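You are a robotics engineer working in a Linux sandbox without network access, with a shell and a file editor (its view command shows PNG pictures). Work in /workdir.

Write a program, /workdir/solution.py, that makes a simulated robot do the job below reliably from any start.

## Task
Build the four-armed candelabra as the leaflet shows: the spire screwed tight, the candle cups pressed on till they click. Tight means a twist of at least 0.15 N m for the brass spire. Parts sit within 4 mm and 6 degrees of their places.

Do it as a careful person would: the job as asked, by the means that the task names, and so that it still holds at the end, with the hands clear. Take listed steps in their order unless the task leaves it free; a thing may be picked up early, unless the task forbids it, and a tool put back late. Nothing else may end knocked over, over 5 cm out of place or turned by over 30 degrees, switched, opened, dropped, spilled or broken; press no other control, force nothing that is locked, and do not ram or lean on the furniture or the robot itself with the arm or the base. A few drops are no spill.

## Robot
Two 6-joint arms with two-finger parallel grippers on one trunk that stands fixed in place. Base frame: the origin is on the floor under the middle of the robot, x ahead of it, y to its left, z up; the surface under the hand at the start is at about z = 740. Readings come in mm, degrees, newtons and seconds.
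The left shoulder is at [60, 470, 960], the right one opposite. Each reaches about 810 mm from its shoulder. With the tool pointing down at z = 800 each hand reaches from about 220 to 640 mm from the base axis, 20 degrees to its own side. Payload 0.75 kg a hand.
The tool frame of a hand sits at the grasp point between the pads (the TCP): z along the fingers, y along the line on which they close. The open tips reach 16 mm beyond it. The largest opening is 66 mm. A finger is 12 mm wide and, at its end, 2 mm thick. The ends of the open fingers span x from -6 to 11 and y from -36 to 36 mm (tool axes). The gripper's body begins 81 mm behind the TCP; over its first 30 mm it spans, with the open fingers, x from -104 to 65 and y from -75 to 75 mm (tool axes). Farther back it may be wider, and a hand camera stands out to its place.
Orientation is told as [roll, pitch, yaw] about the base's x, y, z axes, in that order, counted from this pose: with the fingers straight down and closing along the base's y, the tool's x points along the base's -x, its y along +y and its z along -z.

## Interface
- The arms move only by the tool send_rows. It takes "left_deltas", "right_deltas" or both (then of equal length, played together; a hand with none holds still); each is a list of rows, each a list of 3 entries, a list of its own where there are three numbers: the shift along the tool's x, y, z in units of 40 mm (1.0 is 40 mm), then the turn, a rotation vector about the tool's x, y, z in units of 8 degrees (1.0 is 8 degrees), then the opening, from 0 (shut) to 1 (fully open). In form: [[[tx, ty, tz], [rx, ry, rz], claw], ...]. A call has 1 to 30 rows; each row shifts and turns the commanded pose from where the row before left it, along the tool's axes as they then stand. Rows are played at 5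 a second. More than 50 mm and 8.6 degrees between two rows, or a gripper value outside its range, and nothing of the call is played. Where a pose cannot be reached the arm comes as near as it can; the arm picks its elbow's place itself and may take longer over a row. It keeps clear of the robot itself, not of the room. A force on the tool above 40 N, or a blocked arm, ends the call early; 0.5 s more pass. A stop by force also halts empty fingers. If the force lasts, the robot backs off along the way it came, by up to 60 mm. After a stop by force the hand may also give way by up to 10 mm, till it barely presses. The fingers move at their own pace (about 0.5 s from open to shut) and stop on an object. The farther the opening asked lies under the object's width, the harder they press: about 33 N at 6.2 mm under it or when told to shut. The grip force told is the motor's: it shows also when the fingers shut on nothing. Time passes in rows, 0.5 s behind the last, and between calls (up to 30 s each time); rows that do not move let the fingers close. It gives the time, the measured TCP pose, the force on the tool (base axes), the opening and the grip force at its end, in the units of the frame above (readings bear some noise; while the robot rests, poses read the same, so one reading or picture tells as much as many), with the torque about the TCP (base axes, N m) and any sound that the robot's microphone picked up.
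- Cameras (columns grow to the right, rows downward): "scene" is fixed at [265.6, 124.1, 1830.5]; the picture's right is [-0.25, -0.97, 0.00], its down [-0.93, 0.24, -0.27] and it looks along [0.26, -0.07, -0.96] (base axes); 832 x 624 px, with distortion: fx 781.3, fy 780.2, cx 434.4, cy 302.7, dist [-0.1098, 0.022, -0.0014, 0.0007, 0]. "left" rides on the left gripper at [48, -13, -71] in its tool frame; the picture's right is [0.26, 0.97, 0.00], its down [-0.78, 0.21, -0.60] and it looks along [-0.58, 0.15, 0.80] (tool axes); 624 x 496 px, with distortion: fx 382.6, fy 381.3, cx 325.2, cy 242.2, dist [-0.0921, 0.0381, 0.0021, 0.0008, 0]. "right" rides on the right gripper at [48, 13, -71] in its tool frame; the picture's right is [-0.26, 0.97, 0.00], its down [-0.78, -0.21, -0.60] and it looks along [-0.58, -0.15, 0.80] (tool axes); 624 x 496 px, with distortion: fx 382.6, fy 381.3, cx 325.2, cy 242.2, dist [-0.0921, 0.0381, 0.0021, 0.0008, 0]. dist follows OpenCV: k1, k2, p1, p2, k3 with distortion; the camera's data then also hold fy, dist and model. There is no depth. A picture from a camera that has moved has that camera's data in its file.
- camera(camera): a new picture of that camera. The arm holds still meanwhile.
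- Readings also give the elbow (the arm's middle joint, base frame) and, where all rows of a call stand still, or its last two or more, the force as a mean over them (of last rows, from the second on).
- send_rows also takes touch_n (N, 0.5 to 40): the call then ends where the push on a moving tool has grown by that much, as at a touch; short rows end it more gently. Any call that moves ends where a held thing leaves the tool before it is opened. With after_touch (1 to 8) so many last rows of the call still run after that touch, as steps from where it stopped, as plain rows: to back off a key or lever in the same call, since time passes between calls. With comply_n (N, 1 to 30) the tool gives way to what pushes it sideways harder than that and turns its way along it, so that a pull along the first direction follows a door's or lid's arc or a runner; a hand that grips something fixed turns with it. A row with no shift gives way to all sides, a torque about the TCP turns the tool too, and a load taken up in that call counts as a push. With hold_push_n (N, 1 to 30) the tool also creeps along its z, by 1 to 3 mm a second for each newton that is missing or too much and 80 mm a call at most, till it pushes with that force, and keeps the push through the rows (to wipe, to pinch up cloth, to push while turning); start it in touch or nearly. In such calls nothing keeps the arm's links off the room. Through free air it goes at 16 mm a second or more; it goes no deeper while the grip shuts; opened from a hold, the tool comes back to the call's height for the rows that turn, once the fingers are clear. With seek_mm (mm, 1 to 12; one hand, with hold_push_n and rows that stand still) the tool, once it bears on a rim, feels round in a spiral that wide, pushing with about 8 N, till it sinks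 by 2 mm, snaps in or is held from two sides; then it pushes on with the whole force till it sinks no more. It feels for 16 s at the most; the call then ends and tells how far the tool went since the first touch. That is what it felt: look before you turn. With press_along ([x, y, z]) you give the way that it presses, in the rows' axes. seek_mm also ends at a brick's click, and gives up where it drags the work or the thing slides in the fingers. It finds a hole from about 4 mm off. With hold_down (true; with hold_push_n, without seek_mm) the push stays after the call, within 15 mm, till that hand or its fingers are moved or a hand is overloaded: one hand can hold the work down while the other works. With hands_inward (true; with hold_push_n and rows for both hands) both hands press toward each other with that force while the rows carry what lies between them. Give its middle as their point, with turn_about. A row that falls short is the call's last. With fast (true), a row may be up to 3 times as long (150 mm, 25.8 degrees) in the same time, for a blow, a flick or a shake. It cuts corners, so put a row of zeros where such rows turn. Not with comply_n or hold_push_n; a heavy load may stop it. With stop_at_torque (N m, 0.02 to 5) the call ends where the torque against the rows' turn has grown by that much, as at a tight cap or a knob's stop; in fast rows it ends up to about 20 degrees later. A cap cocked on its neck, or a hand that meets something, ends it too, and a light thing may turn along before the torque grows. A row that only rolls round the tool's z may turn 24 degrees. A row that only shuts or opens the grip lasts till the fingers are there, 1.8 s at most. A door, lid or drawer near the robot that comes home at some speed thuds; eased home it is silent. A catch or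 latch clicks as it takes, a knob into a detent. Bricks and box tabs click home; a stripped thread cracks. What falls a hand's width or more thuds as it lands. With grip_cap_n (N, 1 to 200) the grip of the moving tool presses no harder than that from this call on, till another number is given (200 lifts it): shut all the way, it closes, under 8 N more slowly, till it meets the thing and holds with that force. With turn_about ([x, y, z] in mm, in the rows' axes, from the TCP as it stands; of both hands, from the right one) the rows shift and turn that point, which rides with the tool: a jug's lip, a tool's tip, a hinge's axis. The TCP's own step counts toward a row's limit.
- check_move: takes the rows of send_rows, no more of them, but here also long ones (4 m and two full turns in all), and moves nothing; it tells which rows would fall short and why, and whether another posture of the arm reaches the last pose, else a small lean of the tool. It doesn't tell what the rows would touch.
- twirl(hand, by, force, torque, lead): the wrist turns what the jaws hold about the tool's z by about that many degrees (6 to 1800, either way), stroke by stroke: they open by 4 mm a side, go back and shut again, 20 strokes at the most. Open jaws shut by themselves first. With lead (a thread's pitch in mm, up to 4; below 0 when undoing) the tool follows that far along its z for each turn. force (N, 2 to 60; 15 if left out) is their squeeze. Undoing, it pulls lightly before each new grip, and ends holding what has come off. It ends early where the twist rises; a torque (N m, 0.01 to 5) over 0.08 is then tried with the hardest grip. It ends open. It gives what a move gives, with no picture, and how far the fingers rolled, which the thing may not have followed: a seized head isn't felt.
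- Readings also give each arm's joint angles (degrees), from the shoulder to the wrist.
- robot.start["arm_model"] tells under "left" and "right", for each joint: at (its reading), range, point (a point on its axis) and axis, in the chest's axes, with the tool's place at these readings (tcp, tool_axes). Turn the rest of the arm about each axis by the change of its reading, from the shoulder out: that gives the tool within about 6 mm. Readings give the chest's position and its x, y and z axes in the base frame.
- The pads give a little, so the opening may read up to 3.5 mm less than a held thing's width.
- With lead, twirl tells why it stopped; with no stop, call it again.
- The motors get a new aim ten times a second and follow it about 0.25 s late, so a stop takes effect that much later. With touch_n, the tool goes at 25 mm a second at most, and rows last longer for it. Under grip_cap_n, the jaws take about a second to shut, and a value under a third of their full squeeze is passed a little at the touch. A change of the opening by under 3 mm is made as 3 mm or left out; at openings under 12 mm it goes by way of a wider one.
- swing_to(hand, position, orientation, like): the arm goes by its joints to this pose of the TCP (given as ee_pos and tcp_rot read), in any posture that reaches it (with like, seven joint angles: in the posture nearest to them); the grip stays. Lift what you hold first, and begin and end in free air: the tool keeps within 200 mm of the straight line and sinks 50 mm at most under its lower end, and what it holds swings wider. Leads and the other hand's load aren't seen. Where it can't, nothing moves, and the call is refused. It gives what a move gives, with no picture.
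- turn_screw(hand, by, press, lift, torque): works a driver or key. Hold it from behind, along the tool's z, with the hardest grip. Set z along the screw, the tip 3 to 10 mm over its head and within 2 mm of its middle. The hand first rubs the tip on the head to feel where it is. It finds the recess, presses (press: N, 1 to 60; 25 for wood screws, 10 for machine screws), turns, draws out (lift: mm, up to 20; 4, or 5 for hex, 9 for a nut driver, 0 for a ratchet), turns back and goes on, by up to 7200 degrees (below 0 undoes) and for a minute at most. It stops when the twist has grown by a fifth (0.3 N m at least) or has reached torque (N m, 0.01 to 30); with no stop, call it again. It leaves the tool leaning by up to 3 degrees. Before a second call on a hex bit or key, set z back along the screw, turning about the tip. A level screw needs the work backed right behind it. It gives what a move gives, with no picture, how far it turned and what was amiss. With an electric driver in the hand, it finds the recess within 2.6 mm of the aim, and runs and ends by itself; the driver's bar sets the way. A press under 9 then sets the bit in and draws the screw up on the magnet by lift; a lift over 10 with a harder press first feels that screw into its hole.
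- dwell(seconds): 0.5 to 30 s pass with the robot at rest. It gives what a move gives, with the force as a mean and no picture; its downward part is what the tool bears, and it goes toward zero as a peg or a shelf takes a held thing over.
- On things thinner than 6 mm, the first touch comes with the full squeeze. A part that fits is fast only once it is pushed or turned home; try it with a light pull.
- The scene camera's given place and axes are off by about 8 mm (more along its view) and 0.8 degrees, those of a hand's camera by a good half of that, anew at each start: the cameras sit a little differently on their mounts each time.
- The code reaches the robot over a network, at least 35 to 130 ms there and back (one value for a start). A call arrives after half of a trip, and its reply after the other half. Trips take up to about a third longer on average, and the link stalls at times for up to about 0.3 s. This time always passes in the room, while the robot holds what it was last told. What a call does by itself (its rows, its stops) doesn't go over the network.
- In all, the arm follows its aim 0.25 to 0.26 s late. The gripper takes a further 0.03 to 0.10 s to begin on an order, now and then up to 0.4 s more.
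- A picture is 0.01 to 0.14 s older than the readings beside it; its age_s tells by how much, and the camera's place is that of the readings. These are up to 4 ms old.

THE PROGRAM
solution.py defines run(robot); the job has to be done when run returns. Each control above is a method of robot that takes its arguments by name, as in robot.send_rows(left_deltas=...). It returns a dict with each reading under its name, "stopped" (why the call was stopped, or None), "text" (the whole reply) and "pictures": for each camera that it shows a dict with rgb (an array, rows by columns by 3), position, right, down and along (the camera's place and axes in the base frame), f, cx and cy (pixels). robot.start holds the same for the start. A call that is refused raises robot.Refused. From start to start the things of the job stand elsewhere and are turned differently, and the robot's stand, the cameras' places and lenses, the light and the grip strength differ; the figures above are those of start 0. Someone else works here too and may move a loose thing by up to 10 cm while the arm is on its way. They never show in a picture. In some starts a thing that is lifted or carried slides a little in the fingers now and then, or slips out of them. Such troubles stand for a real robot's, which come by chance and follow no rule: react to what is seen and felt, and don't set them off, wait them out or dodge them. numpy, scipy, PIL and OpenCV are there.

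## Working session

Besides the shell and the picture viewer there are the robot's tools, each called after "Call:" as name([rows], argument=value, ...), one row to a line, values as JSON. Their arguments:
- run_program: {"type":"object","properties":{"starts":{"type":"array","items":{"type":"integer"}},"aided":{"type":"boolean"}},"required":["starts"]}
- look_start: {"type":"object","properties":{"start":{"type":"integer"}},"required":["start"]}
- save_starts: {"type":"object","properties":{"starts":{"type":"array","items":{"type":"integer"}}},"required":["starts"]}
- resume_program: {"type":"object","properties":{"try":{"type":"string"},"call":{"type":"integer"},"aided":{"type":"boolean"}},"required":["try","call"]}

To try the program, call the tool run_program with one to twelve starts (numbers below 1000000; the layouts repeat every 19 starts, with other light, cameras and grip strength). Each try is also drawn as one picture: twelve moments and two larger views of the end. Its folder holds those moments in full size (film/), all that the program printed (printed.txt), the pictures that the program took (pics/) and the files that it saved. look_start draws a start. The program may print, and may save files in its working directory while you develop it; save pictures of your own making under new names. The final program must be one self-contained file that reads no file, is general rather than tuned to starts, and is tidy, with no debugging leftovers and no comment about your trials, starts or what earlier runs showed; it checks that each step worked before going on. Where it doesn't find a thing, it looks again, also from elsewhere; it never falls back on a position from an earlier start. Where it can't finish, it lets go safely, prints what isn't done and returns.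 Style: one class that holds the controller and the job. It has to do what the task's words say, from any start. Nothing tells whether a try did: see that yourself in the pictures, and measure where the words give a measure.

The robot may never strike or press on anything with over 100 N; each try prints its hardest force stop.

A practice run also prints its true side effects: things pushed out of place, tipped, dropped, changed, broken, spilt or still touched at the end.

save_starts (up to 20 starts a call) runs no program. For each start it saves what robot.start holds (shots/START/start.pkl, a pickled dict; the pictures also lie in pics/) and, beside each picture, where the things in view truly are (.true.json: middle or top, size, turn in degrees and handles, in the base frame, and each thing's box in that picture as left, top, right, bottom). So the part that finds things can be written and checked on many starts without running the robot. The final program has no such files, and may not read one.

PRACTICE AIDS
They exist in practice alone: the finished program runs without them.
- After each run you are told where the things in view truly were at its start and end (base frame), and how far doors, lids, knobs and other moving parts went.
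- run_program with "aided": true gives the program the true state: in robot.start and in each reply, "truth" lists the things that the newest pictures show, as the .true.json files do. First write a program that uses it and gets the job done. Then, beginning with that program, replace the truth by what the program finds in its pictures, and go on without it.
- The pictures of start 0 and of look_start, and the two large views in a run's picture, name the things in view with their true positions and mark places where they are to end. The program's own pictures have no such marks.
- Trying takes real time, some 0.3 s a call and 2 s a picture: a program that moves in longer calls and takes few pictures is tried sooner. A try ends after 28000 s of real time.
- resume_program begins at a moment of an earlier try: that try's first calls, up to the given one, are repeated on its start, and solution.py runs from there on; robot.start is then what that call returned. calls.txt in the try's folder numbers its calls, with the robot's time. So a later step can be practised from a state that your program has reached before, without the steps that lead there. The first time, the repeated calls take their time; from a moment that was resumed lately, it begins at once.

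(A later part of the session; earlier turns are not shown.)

```bash
cd /workdir && ls && wc -l src/*.py dev/*.py && cat src/a_kin.py src/b_cam.py
```

```text
__pycache__
dev
pics
runs
shots
solution.py
src
start0
surv
view
   164 src/a_kin.py
   110 src/b_cam.py
    96 src/c_shape.py
    39 src/c_sparts.py
   212 src/d_fit.py
   215 src/e_find.py
   184 src/f_room.py
   194 src/m_ctl.py
   204 src/n_plan.py
   282 src/o_job.py
    10 dev/an1.py
    79 dev/base.py
    11 dev/calall.py
    26 dev/carve.py
    15 dev/col.py
     6 dev/col2.py
  1700 dev/core.py
    80 dev/design.py
     4 dev/ed.py
    28 dev/exp1.py
    25 dev/exp2.py
    25 dev/exp3.py
     9 dev/exp4.py
    17 dev/exp5.py
    10 dev/exp6.py
    11 dev/f1.py
    15 dev/f2.py
     9 dev/f3.py
    10 dev/f4.py
     9 dev/f5.py
    48 dev/fitkin.py
    83 dev/harness.py
    37 dev/k2.py
    14 dev/m1.py
    18 dev/mont.py
    13 dev/mont2.py
    34 dev/p1.py
    23 dev/p2.py
    17 dev/p3.py
    34 dev/p4.py
     9 dev/r1.py
    11 dev/r2.py
    47 dev/s1.py
     7 dev/s2.py
    76 dev/sfm.py
    27 dev/shapefit.py
    15 dev/sheet.py
     5 dev/show.py
     7 dev/t1.py
    12 dev/t2.py
    13 dev/t3.py
    15 dev/top.py
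    62 dev/u.py
  4426 total
"""Builds the four-armed candelabra with two soft arms and three cameras.

The robot first calibrates its joints and cameras from its own pictures. It then finds the
parts by fitting their outlines to the pictures, and assembles them in the leaflet's order.
Lengths are in mm, angles in radians; a pose is a 4 x 4 matrix in the base frame.
"""
from copy import copy
from functools import cache, partial
from types import SimpleNamespace

import cv2
import numpy as np
from scipy import ndimage, sparse
from scipy.interpolate import CubicSpline
from scipy.spatial import ConvexHull, cKDTree
from scipy.spatial.transform import Rotation

rad = np.radians
HANDS = ("left", "right")
SIDE = {"left": -1, "right": 1}
OTHER = {"left": "right", "right": "left"}
UP = np.array([0.0, 0.0, 1.0])
TABLE = 740.0
OPEN = 66.0

# ---------------------------------------------------------------- poses


def unit(v):
    v = np.asarray(v, float)
    return v / np.maximum(np.linalg.norm(v, axis=-1, keepdims=True), 1e-12)


def norm(v):
    return np.linalg.norm(v, axis=-1)


def turn(axis, angle):
    """Poses that turn about the x (0), y (1) or z (2) axis."""
    angle = np.asarray(angle, float)
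    out = np.tile(np.eye(4), angle.shape + (1, 1))
    i, j = (axis + 1) % 3, (axis + 2) % 3
    out[..., i, i] = out[..., j, j] = np.cos(angle)
    out[..., j, i] = np.sin(angle)
    out[..., i, j] = -np.sin(angle)
    return out


def shift(x, y, z):
    x, y, z = np.broadcast_arrays(x, y, z)
    out = np.tile(np.eye(4), x.shape + (1, 1))
    out[..., :3, 3] = np.stack([x, y, z], -1)
    return out


def pose_of(rotation, place):
    out = shift(*place)
    out[:3, :3] = rotation
    return out


def facing(z, x, place):
    """The pose with this z axis whose x axis is nearest to x."""
    z = unit(z)
    x = unit(x - z * np.dot(x, z))
    return pose_of(np.column_stack([x, np.cross(z, x), z]), place)


def invert(pose):
    out = np.array(pose, float)
    out[..., :3, :3] = np.swapaxes(pose[..., :3, :3], -1, -2)
    out[..., :3, 3] = -np.einsum("...ji,...j->...i", pose[..., :3, :3], pose[..., :3, 3])
    return out


def carry(pose, points):
    return points @ np.swapaxes(pose[..., :3, :3], -1, -2) + pose[..., None, :3, 3]


def nudged(pose, step):
    """The pose shifted by step[:3] and turned about its origin by step[3:], in base axes."""
    return pose_of(Rotation.from_rotvec(step[3:]).as_matrix() @ pose[:3, :3], pose[:3, 3] + step[:3])


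def step_between(start, end):
    spin = Rotation.from_matrix(end[:3, :3] @ start[:3, :3].T).as_rotvec()
    return np.r_[end[:3, 3] - start[:3, 3], spin]


def angle_between(a, b):
    return np.arccos(np.clip(np.sum(unit(a) * unit(b), -1), -1, 1))


# ---------------------------------------------------------------- the arms

UPPER_ARM, ELBOW_CRANK, FOREARM, HAND_LENGTH = 305.9, rad(11.23), 300.0, 199.75
JOINT_MIN = rad([-170, -100, 16, -171, 8, -171])
JOINT_MAX = rad([170, 69.5, 174, 171, 122, 171])
FINGERS_DOWN = np.diag([-1.0, 1.0, -1.0])


def shoulder(hand):
    return np.array([60.0, -470.0 * SIDE[hand], 960.0])


def links(hand, q):
    """Poses of the elbow, the wrist and the tool for joint angles q (..., 6)."""
    q, s = np.asarray(q, float), SIDE[hand]
    crank = shift(UPPER_ARM * np.sin(ELBOW_CRANK), 0, UPPER_ARM * np.cos(ELBOW_CRANK))
    elbow = shift(*shoulder(hand)) @ turn(2, s * q[..., 0]) @ turn(1, q[..., 1]) @ crank
    elbow = elbow @ turn(1, q[..., 2] - np.pi / 2)
    wrist = elbow @ shift(FOREARM, 0, 0) @ turn(0, s * q[..., 3])
    tool = wrist @ turn(1, q[..., 4]) @ turn(0, s * q[..., 5]) @ shift(HAND_LENGTH, 0, 0)
    return elbow, wrist, tool @ turn(1, np.pi / 2)


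def forward(hand, q):
    return links(hand, q)[2]


def inverse(hand, tool):
    """Joint angles for tool poses, with the wrist bent forward; NaN beyond the arm's length."""
    s = SIDE[hand]
    w = tool[..., :3, 3] - HAND_LENGTH * tool[..., :3, 2] - shoulder(hand)
    bearing, r, d = np.arctan2(w[..., 1], w[..., 0]), norm(w[..., :2]), norm(w)
    with np.errstate(invalid="ignore"):
        at_shoulder = np.arccos((UPPER_ARM**2 + d**2 - FOREARM**2) / (2 * UPPER_ARM * d))
        at_elbow = np.arccos((UPPER_ARM**2 + FOREARM**2 - d**2) / (2 * UPPER_ARM * FOREARM))
    q2 = np.arctan2(r, w[..., 2]) - at_shoulder - ELBOW_CRANK
    q3 = np.pi - at_elbow + ELBOW_CRANK
    m = turn(1, np.pi / 2 - q2 - q3) @ turn(2, -bearing) @ tool @ turn(1, -np.pi / 2)
    q4, q6 = np.arctan2(m[..., 1, 0], -m[..., 2, 0]), np.arctan2(m[..., 0, 1], m[..., 0, 2])
    q5 = np.arccos(np.clip(m[..., 0, 0], -1, 1))
    return np.stack([s * bearing, q2, q3, s * q4, q5, s * q6], -1)


def jacobian(hand, q):
    """How the tool's place and turn follow each joint (6 x 6)."""
    tool, moved = forward(hand, q), forward(hand, q + 1e-5 * np.eye(6))
    return np.column_stack([step_between(tool, m) for m in moved]) / 1e-5


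def gravity_torque(hand, q):
    """Rough torque of the arm's own weight on each joint, in N m."""
    def energy(angles):
        elbow, wrist, tool = links(hand, angles)
        gripper = tool[..., 2, 3] - 110 * tool[..., 2, 2] - 8 * tool[..., 2, 0]
        return 9.81e-3 * (0.83 * elbow[..., 2, 3] + 0.48 * wrist[..., 2, 3] + 0.7 * gripper)
    q = np.asarray(q, float)[..., None, :]
    return (energy(q) - energy(q + 1e-4 * np.eye(6))) / 1e-4


def read_pose(reply, hand):
    spin = Rotation.from_euler("xyz", reply[hand + "_tcp_rot"], degrees=True).as_matrix()
    return pose_of(spin @ FINGERS_DOWN, reply[hand + "_ee_pos"])


def read_joints(reply, hand):
    """Motor angles, refined beyond their rounding by the finer reading of the tool's place."""
    q = rad(np.delete(reply[hand + "_joint angles"], 2))
    weight = 1 / np.r_[[0.07] * 3, rad([0.04] * 9)]
    lever = np.vstack([jacobian(hand, q), np.eye(6)])
    miss = np.r_[step_between(forward(hand, q), read_pose(reply, hand)), np.zeros(6)]
    return q + np.linalg.lstsq(lever * weight[:, None], miss * weight, rcond=None)[0]


# ---------------------------------------------------------------- cameras and calibration


def project(view, points):
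    """Pixels and depths of points in the base frame."""
    local = (points - view.pose[:3, 3]) @ view.pose[:3, :3]
    depth = local[..., 2]
    x, y = (np.clip(local[..., i] / np.maximum(depth, 1.0), -1.5, 1.5) for i in (0, 1))
    k1, k2, p1, p2, k3 = view.dist
    r2 = x * x + y * y
    gain = 1 + r2 * (k1 + r2 * (k2 + r2 * k3))
    u = x * gain + 2 * p1 * x * y + p2 * (r2 + 2 * x * x)
    v = y * gain + 2 * p2 * x * y + p1 * (r2 + 2 * y * y)
    return np.stack([u * view.lens[0, 0] + view.lens[0, 2], v * view.lens[1, 1] + view.lens[1, 2]], -1), depth


def undistort(view, pixels):
    pixels = np.asarray(pixels, float).reshape(-1, 1, 2)
    return cv2.undistortPointsIter(pixels, view.lens, view.dist, None, None, (3, 30, 1e-9))[:, 0]


def told_camera_pose(picture):
    return facing(np.array(picture["along"]), np.array(picture["right"]), picture["position"])


def keypoints(view):
    grey = cv2.cvtColor(view.rgb, cv2.COLOR_RGB2GRAY)
    marks, codes = cv2.SIFT_create(1500, contrastThreshold=0.012).detectAndCompute(grey, None)
    pixels = np.array([m.pt for m in marks]) - 0.25
    return pixels, undistort(view, pixels), np.sqrt(codes / codes.sum(1, keepdims=True))


def feature_tracks(views):
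    """Marks seen in several views: view index, track index and ideal image point of each sighting."""
    marks = [keypoints(v) for v in views]
    first = np.cumsum([0] + [len(m[0]) for m in marks])
    pairs = []
    for i, (pixels_a, rays_a, codes_a) in enumerate(marks):
        for j, (pixels_b, rays_b, codes_b) in enumerate(marks[:i]):
            likeness = codes_a @ codes_b.T
            a, b = np.arange(len(codes_a)), likeness.argmax(1)
            mutual, best = likeness.argmax(0)[b] == a, likeness[a, b]
            likeness[a, b] = 0
            keep = mutual & (1 - best < 0.6 * (1 - likeness.max(1))) & (norm(pixels_a - pixels_b[b]) > 3)
            a, b = a[keep], b[keep]
            if len(a) < 16:
                continue
            _, fits = cv2.findEssentialMat(rays_a[a], rays_b[b], np.eye(3), cv2.RANSAC, 0.999, 0.002)
            if fits is not None and fits.sum() >= 14:
                pairs.append(np.c_[a + first[i], b + first[j]][fits[:, 0] > 0])
    pairs = np.concatenate(pairs)
    graph = sparse.coo_matrix((np.ones(len(pairs)), pairs.T), (first[-1],) * 2)
    track = sparse.csgraph.connected_components(graph, directed=False)[1]
    view = np.repeat(np.arange(len(views)), np.diff(first))
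    sightings = np.bincount(track)
    distinct = np.bincount(np.unique(np.c_[track, view], axis=0)[:, 0])
    keep = ((sightings >= 2) & (sightings == distinct))[track]
    rays = np.concatenate([m[1] for m in marks])
    return view[keep], np.unique(track[keep], return_inverse=True)[1], rays[keep]


def adjust_bundle(views, cameras_at, spread):
    """Finds the errors (of this prior spread) under which cameras_at(errors) makes the views agree.

    Returns the errors, their covariance, the marks' places and each view's count of sightings."""
    view, track, rays = feature_tracks(views)
    count, size, focal = len(views), len(spread), np.array([v.lens[0, 0] for v in views])[view]
    errors, jitter = np.zeros(size), np.zeros((count, 6))
    prior = 1 / np.r_[spread, np.tile(np.r_[[0.25] * 3, rad([0.05] * 3)], count)] ** 2
    poses = cameras_at(errors)
    sight = unit(np.einsum("nij,nj->ni", poses[view, :3, :3], np.c_[rays, np.ones(len(rays))]))
    across = np.eye(3) - sight[:, :, None] * sight[:, None]
    normal, pull = np.tile(1e-3 * np.eye(3), (track.max() + 1, 1, 1)), np.tile([0.65, 0, 0.78], (track.max() + 1, 1))
    np.add.at(normal, track, across)
    np.add.at(pull, track, np.einsum("nij,nj->ni", across, poses[view, :3, 3]))
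    places = np.linalg.solve(normal, pull[..., None])[..., 0]
    rows = np.arange(len(view) + 1)
    for sweep in range(36):
        bare = cameras_at(errors)
        if sweep % 6 == 0:
            lever = np.column_stack([np.ravel([step_between(a, b) for a, b in zip(bare, cameras_at(errors + e))])
                                     for e in 1e-5 * np.eye(size)]) / 1e-5
            lever = np.hstack([lever, np.eye(6 * count)])
        poses = np.array([nudged(p, j) for p, j in zip(bare, jitter)])[view]
        offset = places[track] - poses[:, :3, 3]
        local = np.einsum("nji,nj->ni", poses[:, :3, :3], offset)
        depth = np.maximum(local[:, 2:], 30)
        miss = (local[:, :2] / depth - rays) * focal[:, None]
        weight = 1 / (0.35 * np.sqrt(1 + (norm(miss) / max(0.5, 30 * 0.8**sweep)) ** 2))
        slope = np.concatenate([np.tile(np.eye(2), (len(view), 1, 1)), -(local[:, :2] / depth)[..., None]], 2)
        by_place = slope @ np.swapaxes(poses[:, :3, :3], 1, 2) * (focal * weight / depth[:, 0])[:, None, None]
        by_camera = np.concatenate([-by_place, np.cross(by_place, offset[:, None])], 2)
        miss_weighted = (miss * weight[:, None]).ravel()
        cam = sparse.bsr_matrix((by_camera, view, rows), (2 * len(view), 6 * count)).tocsr()
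        mark = sparse.bsr_matrix((by_place, track, rows), (2 * len(view), places.size)).tocsr()
        normal = np.tile(2e-4 * np.eye(3), (len(places), 1, 1))
        np.add.at(normal, track, np.swapaxes(by_place, 1, 2) @ by_place)
        loose = sparse.bsr_matrix((np.linalg.inv(normal), np.arange(len(places)), np.arange(len(places) + 1)))
        tie, mark_pull = cam.T @ mark, mark.T @ miss_weighted
        stiffness = lever.T @ (cam.T @ cam - tie @ loose @ tie.T).toarray() @ lever + np.diag(prior)
        pull = lever.T @ (cam.T @ miss_weighted - tie @ (loose @ mark_pull)) + prior * np.r_[errors, jitter.ravel()]
        step = -np.linalg.solve(stiffness, pull)
        errors, jitter = errors + step[:size], jitter + step[size:].reshape(-1, 6)
        places = places - (loose @ (mark_pull + tie.T @ (lever @ step))).reshape(-1, 3)
    good = norm(miss) < 1
    sure = np.bincount(track[good], minlength=len(places)) >= 3
    return SimpleNamespace(errors=errors, covariance=np.linalg.inv(stiffness)[:size, :size], marks=places[sure],
                           sightings=np.bincount(view[good], minlength=count), jitter=jitter)
```

```bash
cd /workdir && cat src/c_shape.py src/c_sparts.py src/d_fit.py
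```

```text
# ---------------------------------------------------------------- shapes of the parts

GRAIN = 0.9


def lattice(*axes):
    return np.stack(np.meshgrid(*axes, indexing="ij"), -1).reshape(-1, len(axes))


def skin(rings, square=False, grain=GRAIN):
    """Surface points and normals of rings: centre (3), axis (3), radius, radial and axial normal."""
    count = 4 * (1.7 * rings[:, 6] / grain + 1).astype(int)
    angle = np.concatenate([2 * np.pi * (np.arange(n) + 0.5) / n for n in count])[:, None]
    rings = np.repeat(rings, count, 0)
    spoke = out = np.cos(angle) * np.cross([0, 1, 0], rings[:, 3:6]) + np.sin(angle) * [0, 1, 0]
    if square:
        spoke = spoke / np.abs(spoke).max(1, keepdims=True)
        out = np.trunc(spoke)
    return rings[:, :3] + rings[:, 6:7] * spoke, rings[:, 7:8] * out + rings[:, 8:9] * rings[:, 3:6]


def turned(profile, at=(0, 0, 0), square=False):
    """A round or square solid from its outline (radius, height, radius, ...), from the bottom up."""
    def rings_of(places, normals):
        return np.c_[np.outer(places[:, 1], UP) + at, np.tile(UP, (len(places), 1)), places[:, 0], normals]

    profile = np.reshape(profile, (-1, 2)).astype(float)
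    sides = np.diff(profile, axis=0)
    outward = unit(sides) @ [[0, -1], [1, 0]]
    count = (norm(sides) / GRAIN).astype(int) + 1
    places = np.concatenate([np.linspace(a, a + d, 2 * n + 1)[1::2] for a, d, n in zip(profile, sides, count)])
    rings = rings_of(places, np.repeat(outward, count, 0))
    convex = np.sum(sides[1:] * outward[:-1], 1) < 0
    corners, before = skin(rings_of(profile[1:-1], outward[:-1])[convex], square)
    creases = [np.c_[corners, before, skin(rings_of(profile[1:-1], outward[1:])[convex], square)[1]]]
    walls = rings[rings[:, 7] > 0.2]
    for x, y in [(1, 1), (1, -1), (-1, 1), (-1, -1)] * square:
        faces = [np.outer(walls[:, 7], way) + np.outer(walls[:, 8], UP) for way in ([x, 0, 0], [0, y, 0])]
        creases.append(np.hstack([walls[:, :3] + np.outer(walls[:, 6], [x, y, 0])] + faces))
    return SimpleNamespace(skin=np.hstack(skin(rings, square)), creases=np.vstack(creases),
                           rings=walls[:0] if square else walls)


def tube(path, radius):
    """A bent rod through these (x, z) points."""
    path = np.insert(np.reshape(path, (-1, 2)), 1, 0, axis=1).astype(float)
    along = np.r_[0, np.cumsum(norm(np.diff(path, axis=0)))]
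    curve, marks = CubicSpline(along, path), np.arange(0, along[-1], GRAIN)
    rings = np.c_[curve(marks), unit(curve(marks, 1)), np.tile([radius, 1, 0], (len(marks), 1))]
    return SimpleNamespace(skin=np.hstack(skin(rings)), creases=np.zeros((0, 9)), rings=rings)


def bar(low, high, grain=GRAIN):
    """A box between two corners."""
    points = lattice(*[np.linspace(a, b, int((b - a) / grain) + 2) for a, b in zip(low, high)])
    out = (points == high).astype(float) - (points == low)
    faces = np.abs(out).sum(1)
    edges = out[faces == 2]
    first = edges * (np.abs(edges).cumsum(1) == 1)
    return SimpleNamespace(skin=np.c_[points, unit(out)][faces > 0], rings=np.zeros((0, 9)),
                           creases=np.c_[points[faces == 2], first, edges - first])


def moved(piece, pose):
    def move(table):
        turned_columns = [table[:, i:i + 3] @ pose[:3, :3].T for i in range(3, min(table.shape[1], 9), 3)]
        return np.hstack([carry(pose, table[:, :3])] + turned_columns)
    return SimpleNamespace(skin=move(piece.skin), creases=move(piece.creases),
                           rings=np.c_[move(piece.rings[:, :6]), piece.rings[:, 6:]])


def cropped(piece, centre, radius):
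    return SimpleNamespace(**{key: table[norm(table[:, :3] - centre) < radius] for key, table in vars(piece).items()})


def thinned(points, spacing):
    return points[np.sort(np.unique(np.floor(points[:, :3] / spacing) @ [1e8, 1e4, 1], return_index=True)[1])]


def solid(pieces, folds=1, rod=False):
    """Joins pieces. It looks the same after so many turns about z (0: round), and may have the steel rod on z.

    The core lies just under the skin and tells what the solid hides."""
    shape = SimpleNamespace(**{key: np.vstack([getattr(p, key) for p in pieces]) for key in ("skin", "creases", "rings")},
                            folds=folds, rod=rod)
    shape.core = thinned(shape.skin[:, :3] - 1.3 * shape.skin[:, 3:], 0.9).astype(np.float32)
    shape.cloud, shape.screen = thinned(shape.skin, 2.5), thinned(shape.core, 2.0)
    shape.inner = (shape.cloud[:, :3] - 2 * shape.cloud[:, 3:])[::len(shape.cloud) // 120 + 1]
    low, high = shape.cloud[:, :3].min(0), shape.cloud[:, :3].max(0)
    shape.middle = (low + high) / 2
    shape.reach = norm(shape.cloud[:, :3] - shape.middle).max()
    return shape


SOCKET, PIN, TENON = 29.0, 72.0, 22.0
QUARTERS = turn(2, np.arange(4) * np.pi / 2)
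TRAY_HALF, FELT, RIM = np.array([120.3, 360.3]), 12.0, 7.2
RACK_PLACE, RACK_HOLES = shift(-10, 250, 46), (-75, -25, 25, 75)
PEGS = [(85, -140 - 60 * i, 3, 12) for i in range(4)] + [(95, 90, 3, 12), (90, 150, 4, 12), (75, 235, 4, 14), (80, 320, 4, 14)] \
    + [(x, y, 6, 15) for x in (-80, 5) for y in (-190, -280)]


def make_tray():
    (x, y), pegs = TRAY_HALF, [turned([r, 0, r, h, 0, h], (x, y, FELT)) for x, y, r, h in PEGS]
    rims = [bar((x - RIM, -y, 0), (x, y, FELT), 2), bar((-x, y - RIM, 0), (x, y, FELT), 2)]
    return solid(rims + [moved(rim, QUARTERS[2]) for rim in rims] + pegs + [moved(SHAPES["rack"], RACK_PLACE)])


def make_shapes():
    def hole(x, y, z, half):
        return turned([half + 1, z, half, z, half, z - 1], (x, y, 0), square=True)

    socket = [turned([0, 0, 9.4, 0, 9.4, 26.7, 0, 26.7], (SOCKET, 0, 0)), hole(SOCKET, 0, 26.7, 4.2), bar((12, -3, 6), (20.5, 3, 22.5))]
    return dict(
        rack=solid([bar((-12, -95, -32), (12, 95, 0), 1.2)] + [hole(0, y, 0, 4.4) for y in RACK_HOLES], folds=2),
        foot=solid([turned([0, 0, 62.5, 0, 62.5, 6, 61.5, 8.5, 55, 11, 45, 18, 28, 25, 15.5, 29, 15.3, 33.5, 0, 33.5]),
                    turned([3.5, 33.5, 3.5, 163, 2.4, 170], square=True), turned([3, 168, 3, 185, 0, 185])], folds=4, rod=True),
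        stem=solid([turned([5, 1, 5, 0, 14, 0, 14.3, 3, 10.8, 5.8, 10.1, 9.7, 15.3, 15, 18, 21.3, 18.7, 27.7, 17, 34.8, 12.9, 45.8,
                            9.8, 55, 9.8, 59, 12.6, 63.5, 13.4, 66, 5, 66, 5, 65])], folds=0),
        hub=solid([turned([0, 0, 12.4, 0, 12.4, 40, 0, 40]), hole(0, 0, 40, 3.7)]
                  + [moved(piece, quarter) for quarter in QUARTERS for piece in socket], folds=4),
        knop=solid([turned([4.9, 1, 4.9, 0, 12, 0, 12, 3, 9.7, 5.5, 13.2, 12, 14.3, 17, 13.2, 22, 9.7, 28.5, 12, 31, 12, 34,
                            4.9, 34, 4.9, 33])], folds=0),
        spire=solid([turned([3.4, 1, 3.4, 0, 11.2, 0, 11.2, 14, 6.3, 19.7, 9.3, 26.3, 8.5, 29, 4.2, 36, 2.9, 46, 0.7, 58, 0, 58])],
                    folds=0),
        arm=solid([turned([0, -22, 3.1, -22, 4, -20.5, 4, 0], square=True),
                   turned([0, 0, 7, 0, 7, 3.5, 6.5, 5.5, 6.5, 20.4, 4.4, 25, 1.5, 27.7, 0, 27.7]),
                   tube([6, 14.8, 16, 18.1, 25, 14.1, 30.1, 6.6, 33.9, -2, 41.2, -11.6, 52, -15, 62.4, -11.2, 69.5, -3.7, 72, 4.7], 3.5),
                   turned([3.5, 4.7, 6.7, 9, 6.8, 20, 9.4, 24, 9.4, 24.6, 3.5, 24.6, 3.5, 42, 1.3, 45.4, 0, 45.4], (PIN, 0, 0))],
                  folds=1),
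        pan=solid([turned([4.3, 1, 4.3, 0, 10, 0, 18, 3, 24.1, 8.5, 24.1, 9, 18, 5, 7.9, 3, 7.9, 10, 4.3, 10, 4.3, 9])], folds=0),
        cup=solid([turned([4.5, 1, 4.5, 0, 8.8, 0, 8.8, 3.6, 6.9, 7, 7.6, 12.2, 12.4, 16.5, 12.7, 33.3, 15.6, 37.3, 15.6, 38, 11.6, 38,
                           10.3, 33, 10, 19, 0, 19])], folds=0))


# ---------------------------------------------------------------- the robot's own shape


def block(*slices):
    """A convex block through rectangles (z, x from, x to, y from, y to): its planes and its surface."""
    corners = np.array([[x, y, s[0]] for s in slices for x in s[1:3] for y in s[3:5]], float)
    hull = ConvexHull(corners)
    a, b = (w.ravel() for w in np.meshgrid(*[np.linspace(0, 1, 120)] * 2))
    surface = np.concatenate(np.c_[a, b, 1 - a - b][a + b <= 1] @ corners[hull.simplices])
    return SimpleNamespace(planes=np.unique(hull.equations.round(6), axis=0).astype(np.float32), corners=corners,
                           surface=np.vstack([corners, surface]))


FINGER_SLICES = np.array([[15.5, -1.5, 8, 0, 2.2], [-35, -22, 22, 3.5, 25], [-52, -29, 30, 5, 28], [-75, -23, 23, 5, 31]])
FINGERS = block(*FINGER_SLICES), block(*FINGER_SLICES * [1, 1, 1, -1, -1])
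GRIPPER = (block([-73, -30, 30, -78, 78], [-105, -30, 30, -78, 78]),
           block([-84, -40, 30, -30, 30], [-228, -32, 32, -32, 32]),
           block([-95, -122, -40, -30, 30], [-143, -122, -40, -30, 30]),
           block([-68, 42, 60, -24, 24], [-82, 28, 67, -26, 26], [-96, 28, 60, -24, 24]))
FOREARM_BLOCK = block([-35, -FOREARM, 20, -36, 36], [45, -FOREARM, 20, -36, 36])
UPPER_BLOCK = block([-45, -UPPER_ARM, 35, -48, 48], [45, -UPPER_ARM, 35, -48, 48])


def hand_blocks(tool, gap):
    return [(f, tool @ shift(0, side * gap / 2, 0)) for f, side in zip(FINGERS, (1, -1))] + [(b, tool) for b in GRIPPER]


def arm_blocks(hand, q, gap):
    """The blocks of one arm, each with its pose."""
    elbow, wrist, tool = links(hand, q)
    upper = elbow @ turn(1, ELBOW_CRANK - np.asarray(q)[..., 2])
    return hand_blocks(tool, gap) + [(FOREARM_BLOCK, wrist), (UPPER_BLOCK, upper)]


def behind_blocks(eye, points, blocks, margin):
    """Which points these blocks hide from the eye."""
    hidden = np.zeros(len(points), bool)
    for shape, pose in blocks:
        normals = shape.planes[:, :3] @ pose[:3, :3].T
        height = normals @ (eye - pose[:3, 3]) + shape.planes[:, 3] - margin
        slope = (points - eye) @ normals.T + 1e-9
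        enter = np.where(slope < 0, -height / slope, 0).max(1)
        hidden |= (enter < np.where(slope > 0, -height / slope, 1).min(1)) & (enter > 0) & (enter < 1)
    return hidden


def behind_points(eye, points, cover, cell):
    """Which points a cloud that is dense on cells of this size hides from the eye."""
    way = points.mean(0) - eye
    frame = facing(way, np.array([0.31, 0.52, 0.79]), eye)[:3, :3].astype(np.float32)
    a, b = (points - eye) @ frame, (cover - eye.astype(np.float32)) @ frame
    cells_a, cells_b = (np.floor(p[:, :2] * (norm(way) / cell / np.maximum(p[:, 2:], 20))).astype(int) for p in (a, b))
    low, size = cells_a.min(0) - 1, np.ptp(cells_a, axis=0) + 3
    nearest = np.full(size[0] * size[1], np.inf, np.float32)
    np.minimum.at(nearest, np.clip(cells_b - low, 0, size - 1) @ [size[1], 1], b[:, 2])
    return nearest[(cells_a - low) @ [size[1], 1]] < a[:, 2] - 1.5 * cell


def in_sight(view, points, cover=None, margin=1.0):
    """Which points lie in the picture, hidden neither by the robot nor by the covering cloud."""
    pixels, depth = project(view, points)
    seen = (depth > 30) & np.all((pixels > 4) & (pixels < np.array(view.rgb.shape[1::-1]) - 5), 1)
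    if seen.any():
        seen[seen] = ~behind_blocks(view.pose[:3, 3], points[seen], view.blocks, margin)
    if seen.any() and cover is not None and len(cover):
        seen[seen] = ~behind_points(view.pose[:3, 3], points[seen], cover, 3.0)
    return seen


# ---------------------------------------------------------------- fitting outlines


def outline(shape, eye, budget):
    """Edge points seen from the eye (in the shape's frame), the way across each, and which bound the brass."""
    centre, axis, (radius, radial, axial) = shape.rings[:, :3], shape.rings[:, 3:6], shape.rings[:, 6:].T
    height = np.sum((eye - centre) * axis, 1)
    toward = eye - centre - height[:, None] * axis
    cosine = (radial * radius - axial * height) / (radial * norm(toward) + 1e-9)
    sine, valid = np.sqrt(1 - np.clip(cosine, -1, 1) ** 2), np.abs(cosine) < 1
    points, across = [], []
    for side in (1, -1):
        spoke = cosine[:, None] * unit(toward) + side * sine[:, None] * np.cross(axis, unit(toward))
        points.append((centre + radius[:, None] * spoke)[valid])
        across.append((radial[:, None] * spoke + axial[:, None] * axis)[valid])
    place, first, second = shape.creases[:, :3], shape.creases[:, 3:6], shape.creases[:, 6:]
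    front_a, front_b = (np.einsum("ij,ij->i", eye - place, n) > 0 for n in (first, second))
    outer = front_a ^ front_b
    keep = outer | (front_a & (np.einsum("ij,ij->i", first, second) < 0.5))
    way = unit(np.cross(np.cross(first[keep], second[keep]), eye - place[keep]))
    across.append(way * np.sign(np.sum(way * (first + second)[keep], 1, keepdims=True)))
    points, across = np.vstack(points + [place[keep]]), np.vstack(across)
    outer = np.r_[np.ones(2 * valid.sum(), bool), outer[keep]] & ~(shape.rod & (norm(points[:, :2]) < 5.2) & (points[:, 2] < 186))
    pick = np.flatnonzero(~behind_points(eye, points, shape.core, 1.1))
    pick = pick[::len(pick) // budget + 1]
    return points[pick], across[pick], outer[pick]


def sample(image, pixels):
    return cv2.remap(image, pixels.astype(np.float32), None, cv2.INTER_LINEAR, borderMode=cv2.BORDER_REPLICATE)


def find_edges(view, shape, pose, span, cover, budget):
    """Searches the picture across the shape's edges, up to span mm to each side."""
    eye = view.pose[:3, 3]
    points, across, outer = outline(shape, carry(invert(pose), eye[None])[0], budget)
    points, across = carry(pose, points), across @ pose[:3, :3].T
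    seen = in_sight(view, points, cover)
    if seen.sum() < 6:
        return None
    points, across, outer = points[seen], across[seen], outer[seen]
    pixels, depth = project(view, points)
    step = project(view, points + 0.1 * across)[0] - pixels
    pixel = 0.1 / norm(step)
    count = int(np.clip(span / pixel.mean(), 2, 30)) + 2
    offsets = np.arange(-count, count + 1.0)
    lines = sample(colour_maps(view), pixels[:, None] + offsets[:, None] * unit(step)[:, None])
    change = lines[:, 2:] - lines[:, :-2]
    strength = norm(change[..., :3])
    left, top, right = strength[:, :-2], strength[:, 1:-1], strength[:, 2:]
    place = offsets[2:-2] + np.clip(0.5 * (left - right) / (left + right - 2 * top - 1e-6), -0.5, 0.5)
    merit = (top >= left) * (top > right) * top**2 / (top**2 + (0.25 * lines[:, 2:-2, 0] + 2) ** 2)
    brass_inside = np.abs(lines[:, :-4, 3]) - np.abs(lines[:, 4:, 3])
    merit *= np.where(outer[:, None], np.clip(0.6 + brass_inside, 0.15, 1), 0.6)
    return SimpleNamespace(points=points, across=across, pixel=pixel, place=place * pixel[:, None], merit=merit)


def belief(shape, pose, spread, pivot=None):
    """A shape's likely pose, and how far it may be off (mm, radians) along and about the pivot's axes."""
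    pivot = pose @ shift(*shape.middle) if pivot is None else pivot
    return SimpleNamespace(shape=shape, pose=pose, pivot=pivot, on_pivot=invert(pivot) @ pose, motion=np.eye(4),
                           spread=np.repeat(spread, 6 // len(spread)), support=0.0, count=0, views=[])


def fit(beliefs, views, spans, cover, slacks=None, budget=220):
    """Refines the poses till the shapes' edges lie on the pictures' edges.

    Each camera may be out of place by its slack. Each belief gets its support, the share of its
    edge points that found an edge, and its doubt, the covariance of its motion. Returns the first."""
    views, first_view = [copy(v) for v in views], 6 * len(beliefs)
    prior = 1 / np.concatenate([b.spread for b in beliefs] + [np.repeat(slacks or [0.2] * len(views), 3)]) ** 2
    offsets, stiffness = np.zeros((len(views), 3)), np.diag(prior)
    for span in spans:
        found = []
        for i, b in enumerate(beliefs):
            screen = np.vstack([cover] + [carry(o.pose, o.shape.screen) for o in beliefs if o is not b]).astype(np.float32)
            for j, view in enumerate(views):
                edges = find_edges(view, b.shape, b.pose, span, screen, budget)
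                if edges:
                    across, arm = edges.across @ b.pivot[:3, :3], carry(invert(b.pivot), edges.points) - b.motion[:3, 3]
                    edges.lever, edges.owner = np.zeros((len(arm), len(prior))), np.full(len(arm), i)
                    edges.lever[:, 6 * i:6 * i + 6] = np.c_[across, np.cross(arm, across)]
                    edges.lever[:, first_view + 3 * j:first_view + 3 * j + 3] = -edges.across
                    found.append(edges)
        if not found:
            break
        width = max(e.place.shape[1] for e in found)
        place, merit = (np.vstack([np.pad(getattr(e, key), ((0, 0), (0, width - e.place.shape[1]))) for e in found])
                        for key in ("place", "merit"))
        pixel, lever, owner = (np.concatenate([getattr(e, key) for e in found]) for key in ("pixel", "lever", "owner"))
        strayed = np.concatenate([step_between(np.eye(4), b.motion) for b in beliefs] + [offsets.ravel()])
        rows, step, noise = np.arange(len(pixel)), np.zeros(len(prior)), np.hypot(0.6 * pixel, 0.2)
        for leeway in span * np.array([0.6, 0.4, 0.3, 0.2, 0.12, 0.06, 0]):
            miss = place - (lever @ step)[:, None]
            chance = merit / (1 + (miss / np.hypot(noise, leeway)[:, None]) ** 2 / 2) ** 2
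            best = chance.argmax(1)
            weight = chance[rows, best] / (8 * noise**2)
            stiffness = lever.T @ (lever * weight[:, None]) + np.diag(prior)
            step = np.linalg.solve(stiffness, lever.T @ (weight * place[rows, best]) - prior * strayed)
        for i, b in enumerate(beliefs):
            b.motion, b.count = nudged(b.motion, step[6 * i:6 * i + 6]), np.sum(owner == i)
            b.pose, b.support = b.pivot @ b.motion @ b.on_pivot, chance[owner == i].max(1).sum() / max(b.count, 1)
        for view, offset, more in zip(views, offsets, step[first_view:].reshape(-1, 3)):
            offset += more
            view.pose = shift(*more) @ view.pose
    for i, b in enumerate(beliefs):
        b.doubt, b.views = np.linalg.inv(stiffness)[6 * i:6 * i + 6, 6 * i:6 * i + 6], views
    return beliefs[0]


CONTRASTS = np.array([[0.2, 0.2, 0.2], [0, 2, -2], [2, -2, 0]])


def colour_ratios(rgb):
    """Logarithmic brightness, warmth (red over green) and yellowness (green over blue)."""
    red, green, blue = np.moveaxis(np.log(cv2.GaussianBlur(rgb.astype(np.float32), (0, 0), 0.7) + 6), 2, 0)
    return (red + green + blue) / 3, red - green, green - blue


def colour_cast(views):
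    """A camera's cast, from how the wooden table looks to it."""
    _, warm, yellow = colour_ratios(np.vstack([v.rgb[::3, ::3] for v in views]))
    wood = (np.abs(warm - 0.22) < 0.1) & (np.abs(yellow - 0.2) < 0.1)
    return float(np.median(warm[wood])) - 0.21, float(np.median(yellow[wood])) - 0.2


def colour_maps(view):
    """Per pixel: three colour measures for edges, and how much it looks like brass (1) or copper (-1)."""
    if not view.maps:
        bright, warm, yellow = colour_ratios(view.rgb)
        warm, yellow = warm - view.cast[0], yellow - view.cast[1]
        border = np.interp(warm, [-0.5, -0.25, -0.08, -0.02, 0.03, 0.12, 0.2, 0.3, 0.45],
                           [0.4, 0.35, 0.28, 0.12, 0.12, 0.28, 0.37, 0.44, 0.7])
        brass = np.clip(0.5 + (yellow - border) / 0.07, 0, 1) * np.clip((bright - 3.2) * 2, 0, 1)
        brass = np.maximum(brass, 0.5 * (view.rgb.min(2) > 235))
        copper = np.clip((warm - 0.2 - 0.35 * np.maximum(yellow, 0.2)) / 0.06, 0, 1) * np.clip((bright - 3.2) * 2, 0, 1)
        disc = cv2.getStructuringElement(cv2.MORPH_ELLIPSE, (11, 11))
        brass = np.where(bright > 4.9, cv2.morphologyEx(brass, cv2.MORPH_CLOSE, disc), brass)
        contrast = cv2.transform(cv2.GaussianBlur(view.rgb.astype(np.float32), (0, 0), 0.7), CONTRASTS)
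        view.maps.append(np.dstack([contrast, brass - copper]).astype(np.float32))
    return view.maps[0]
```

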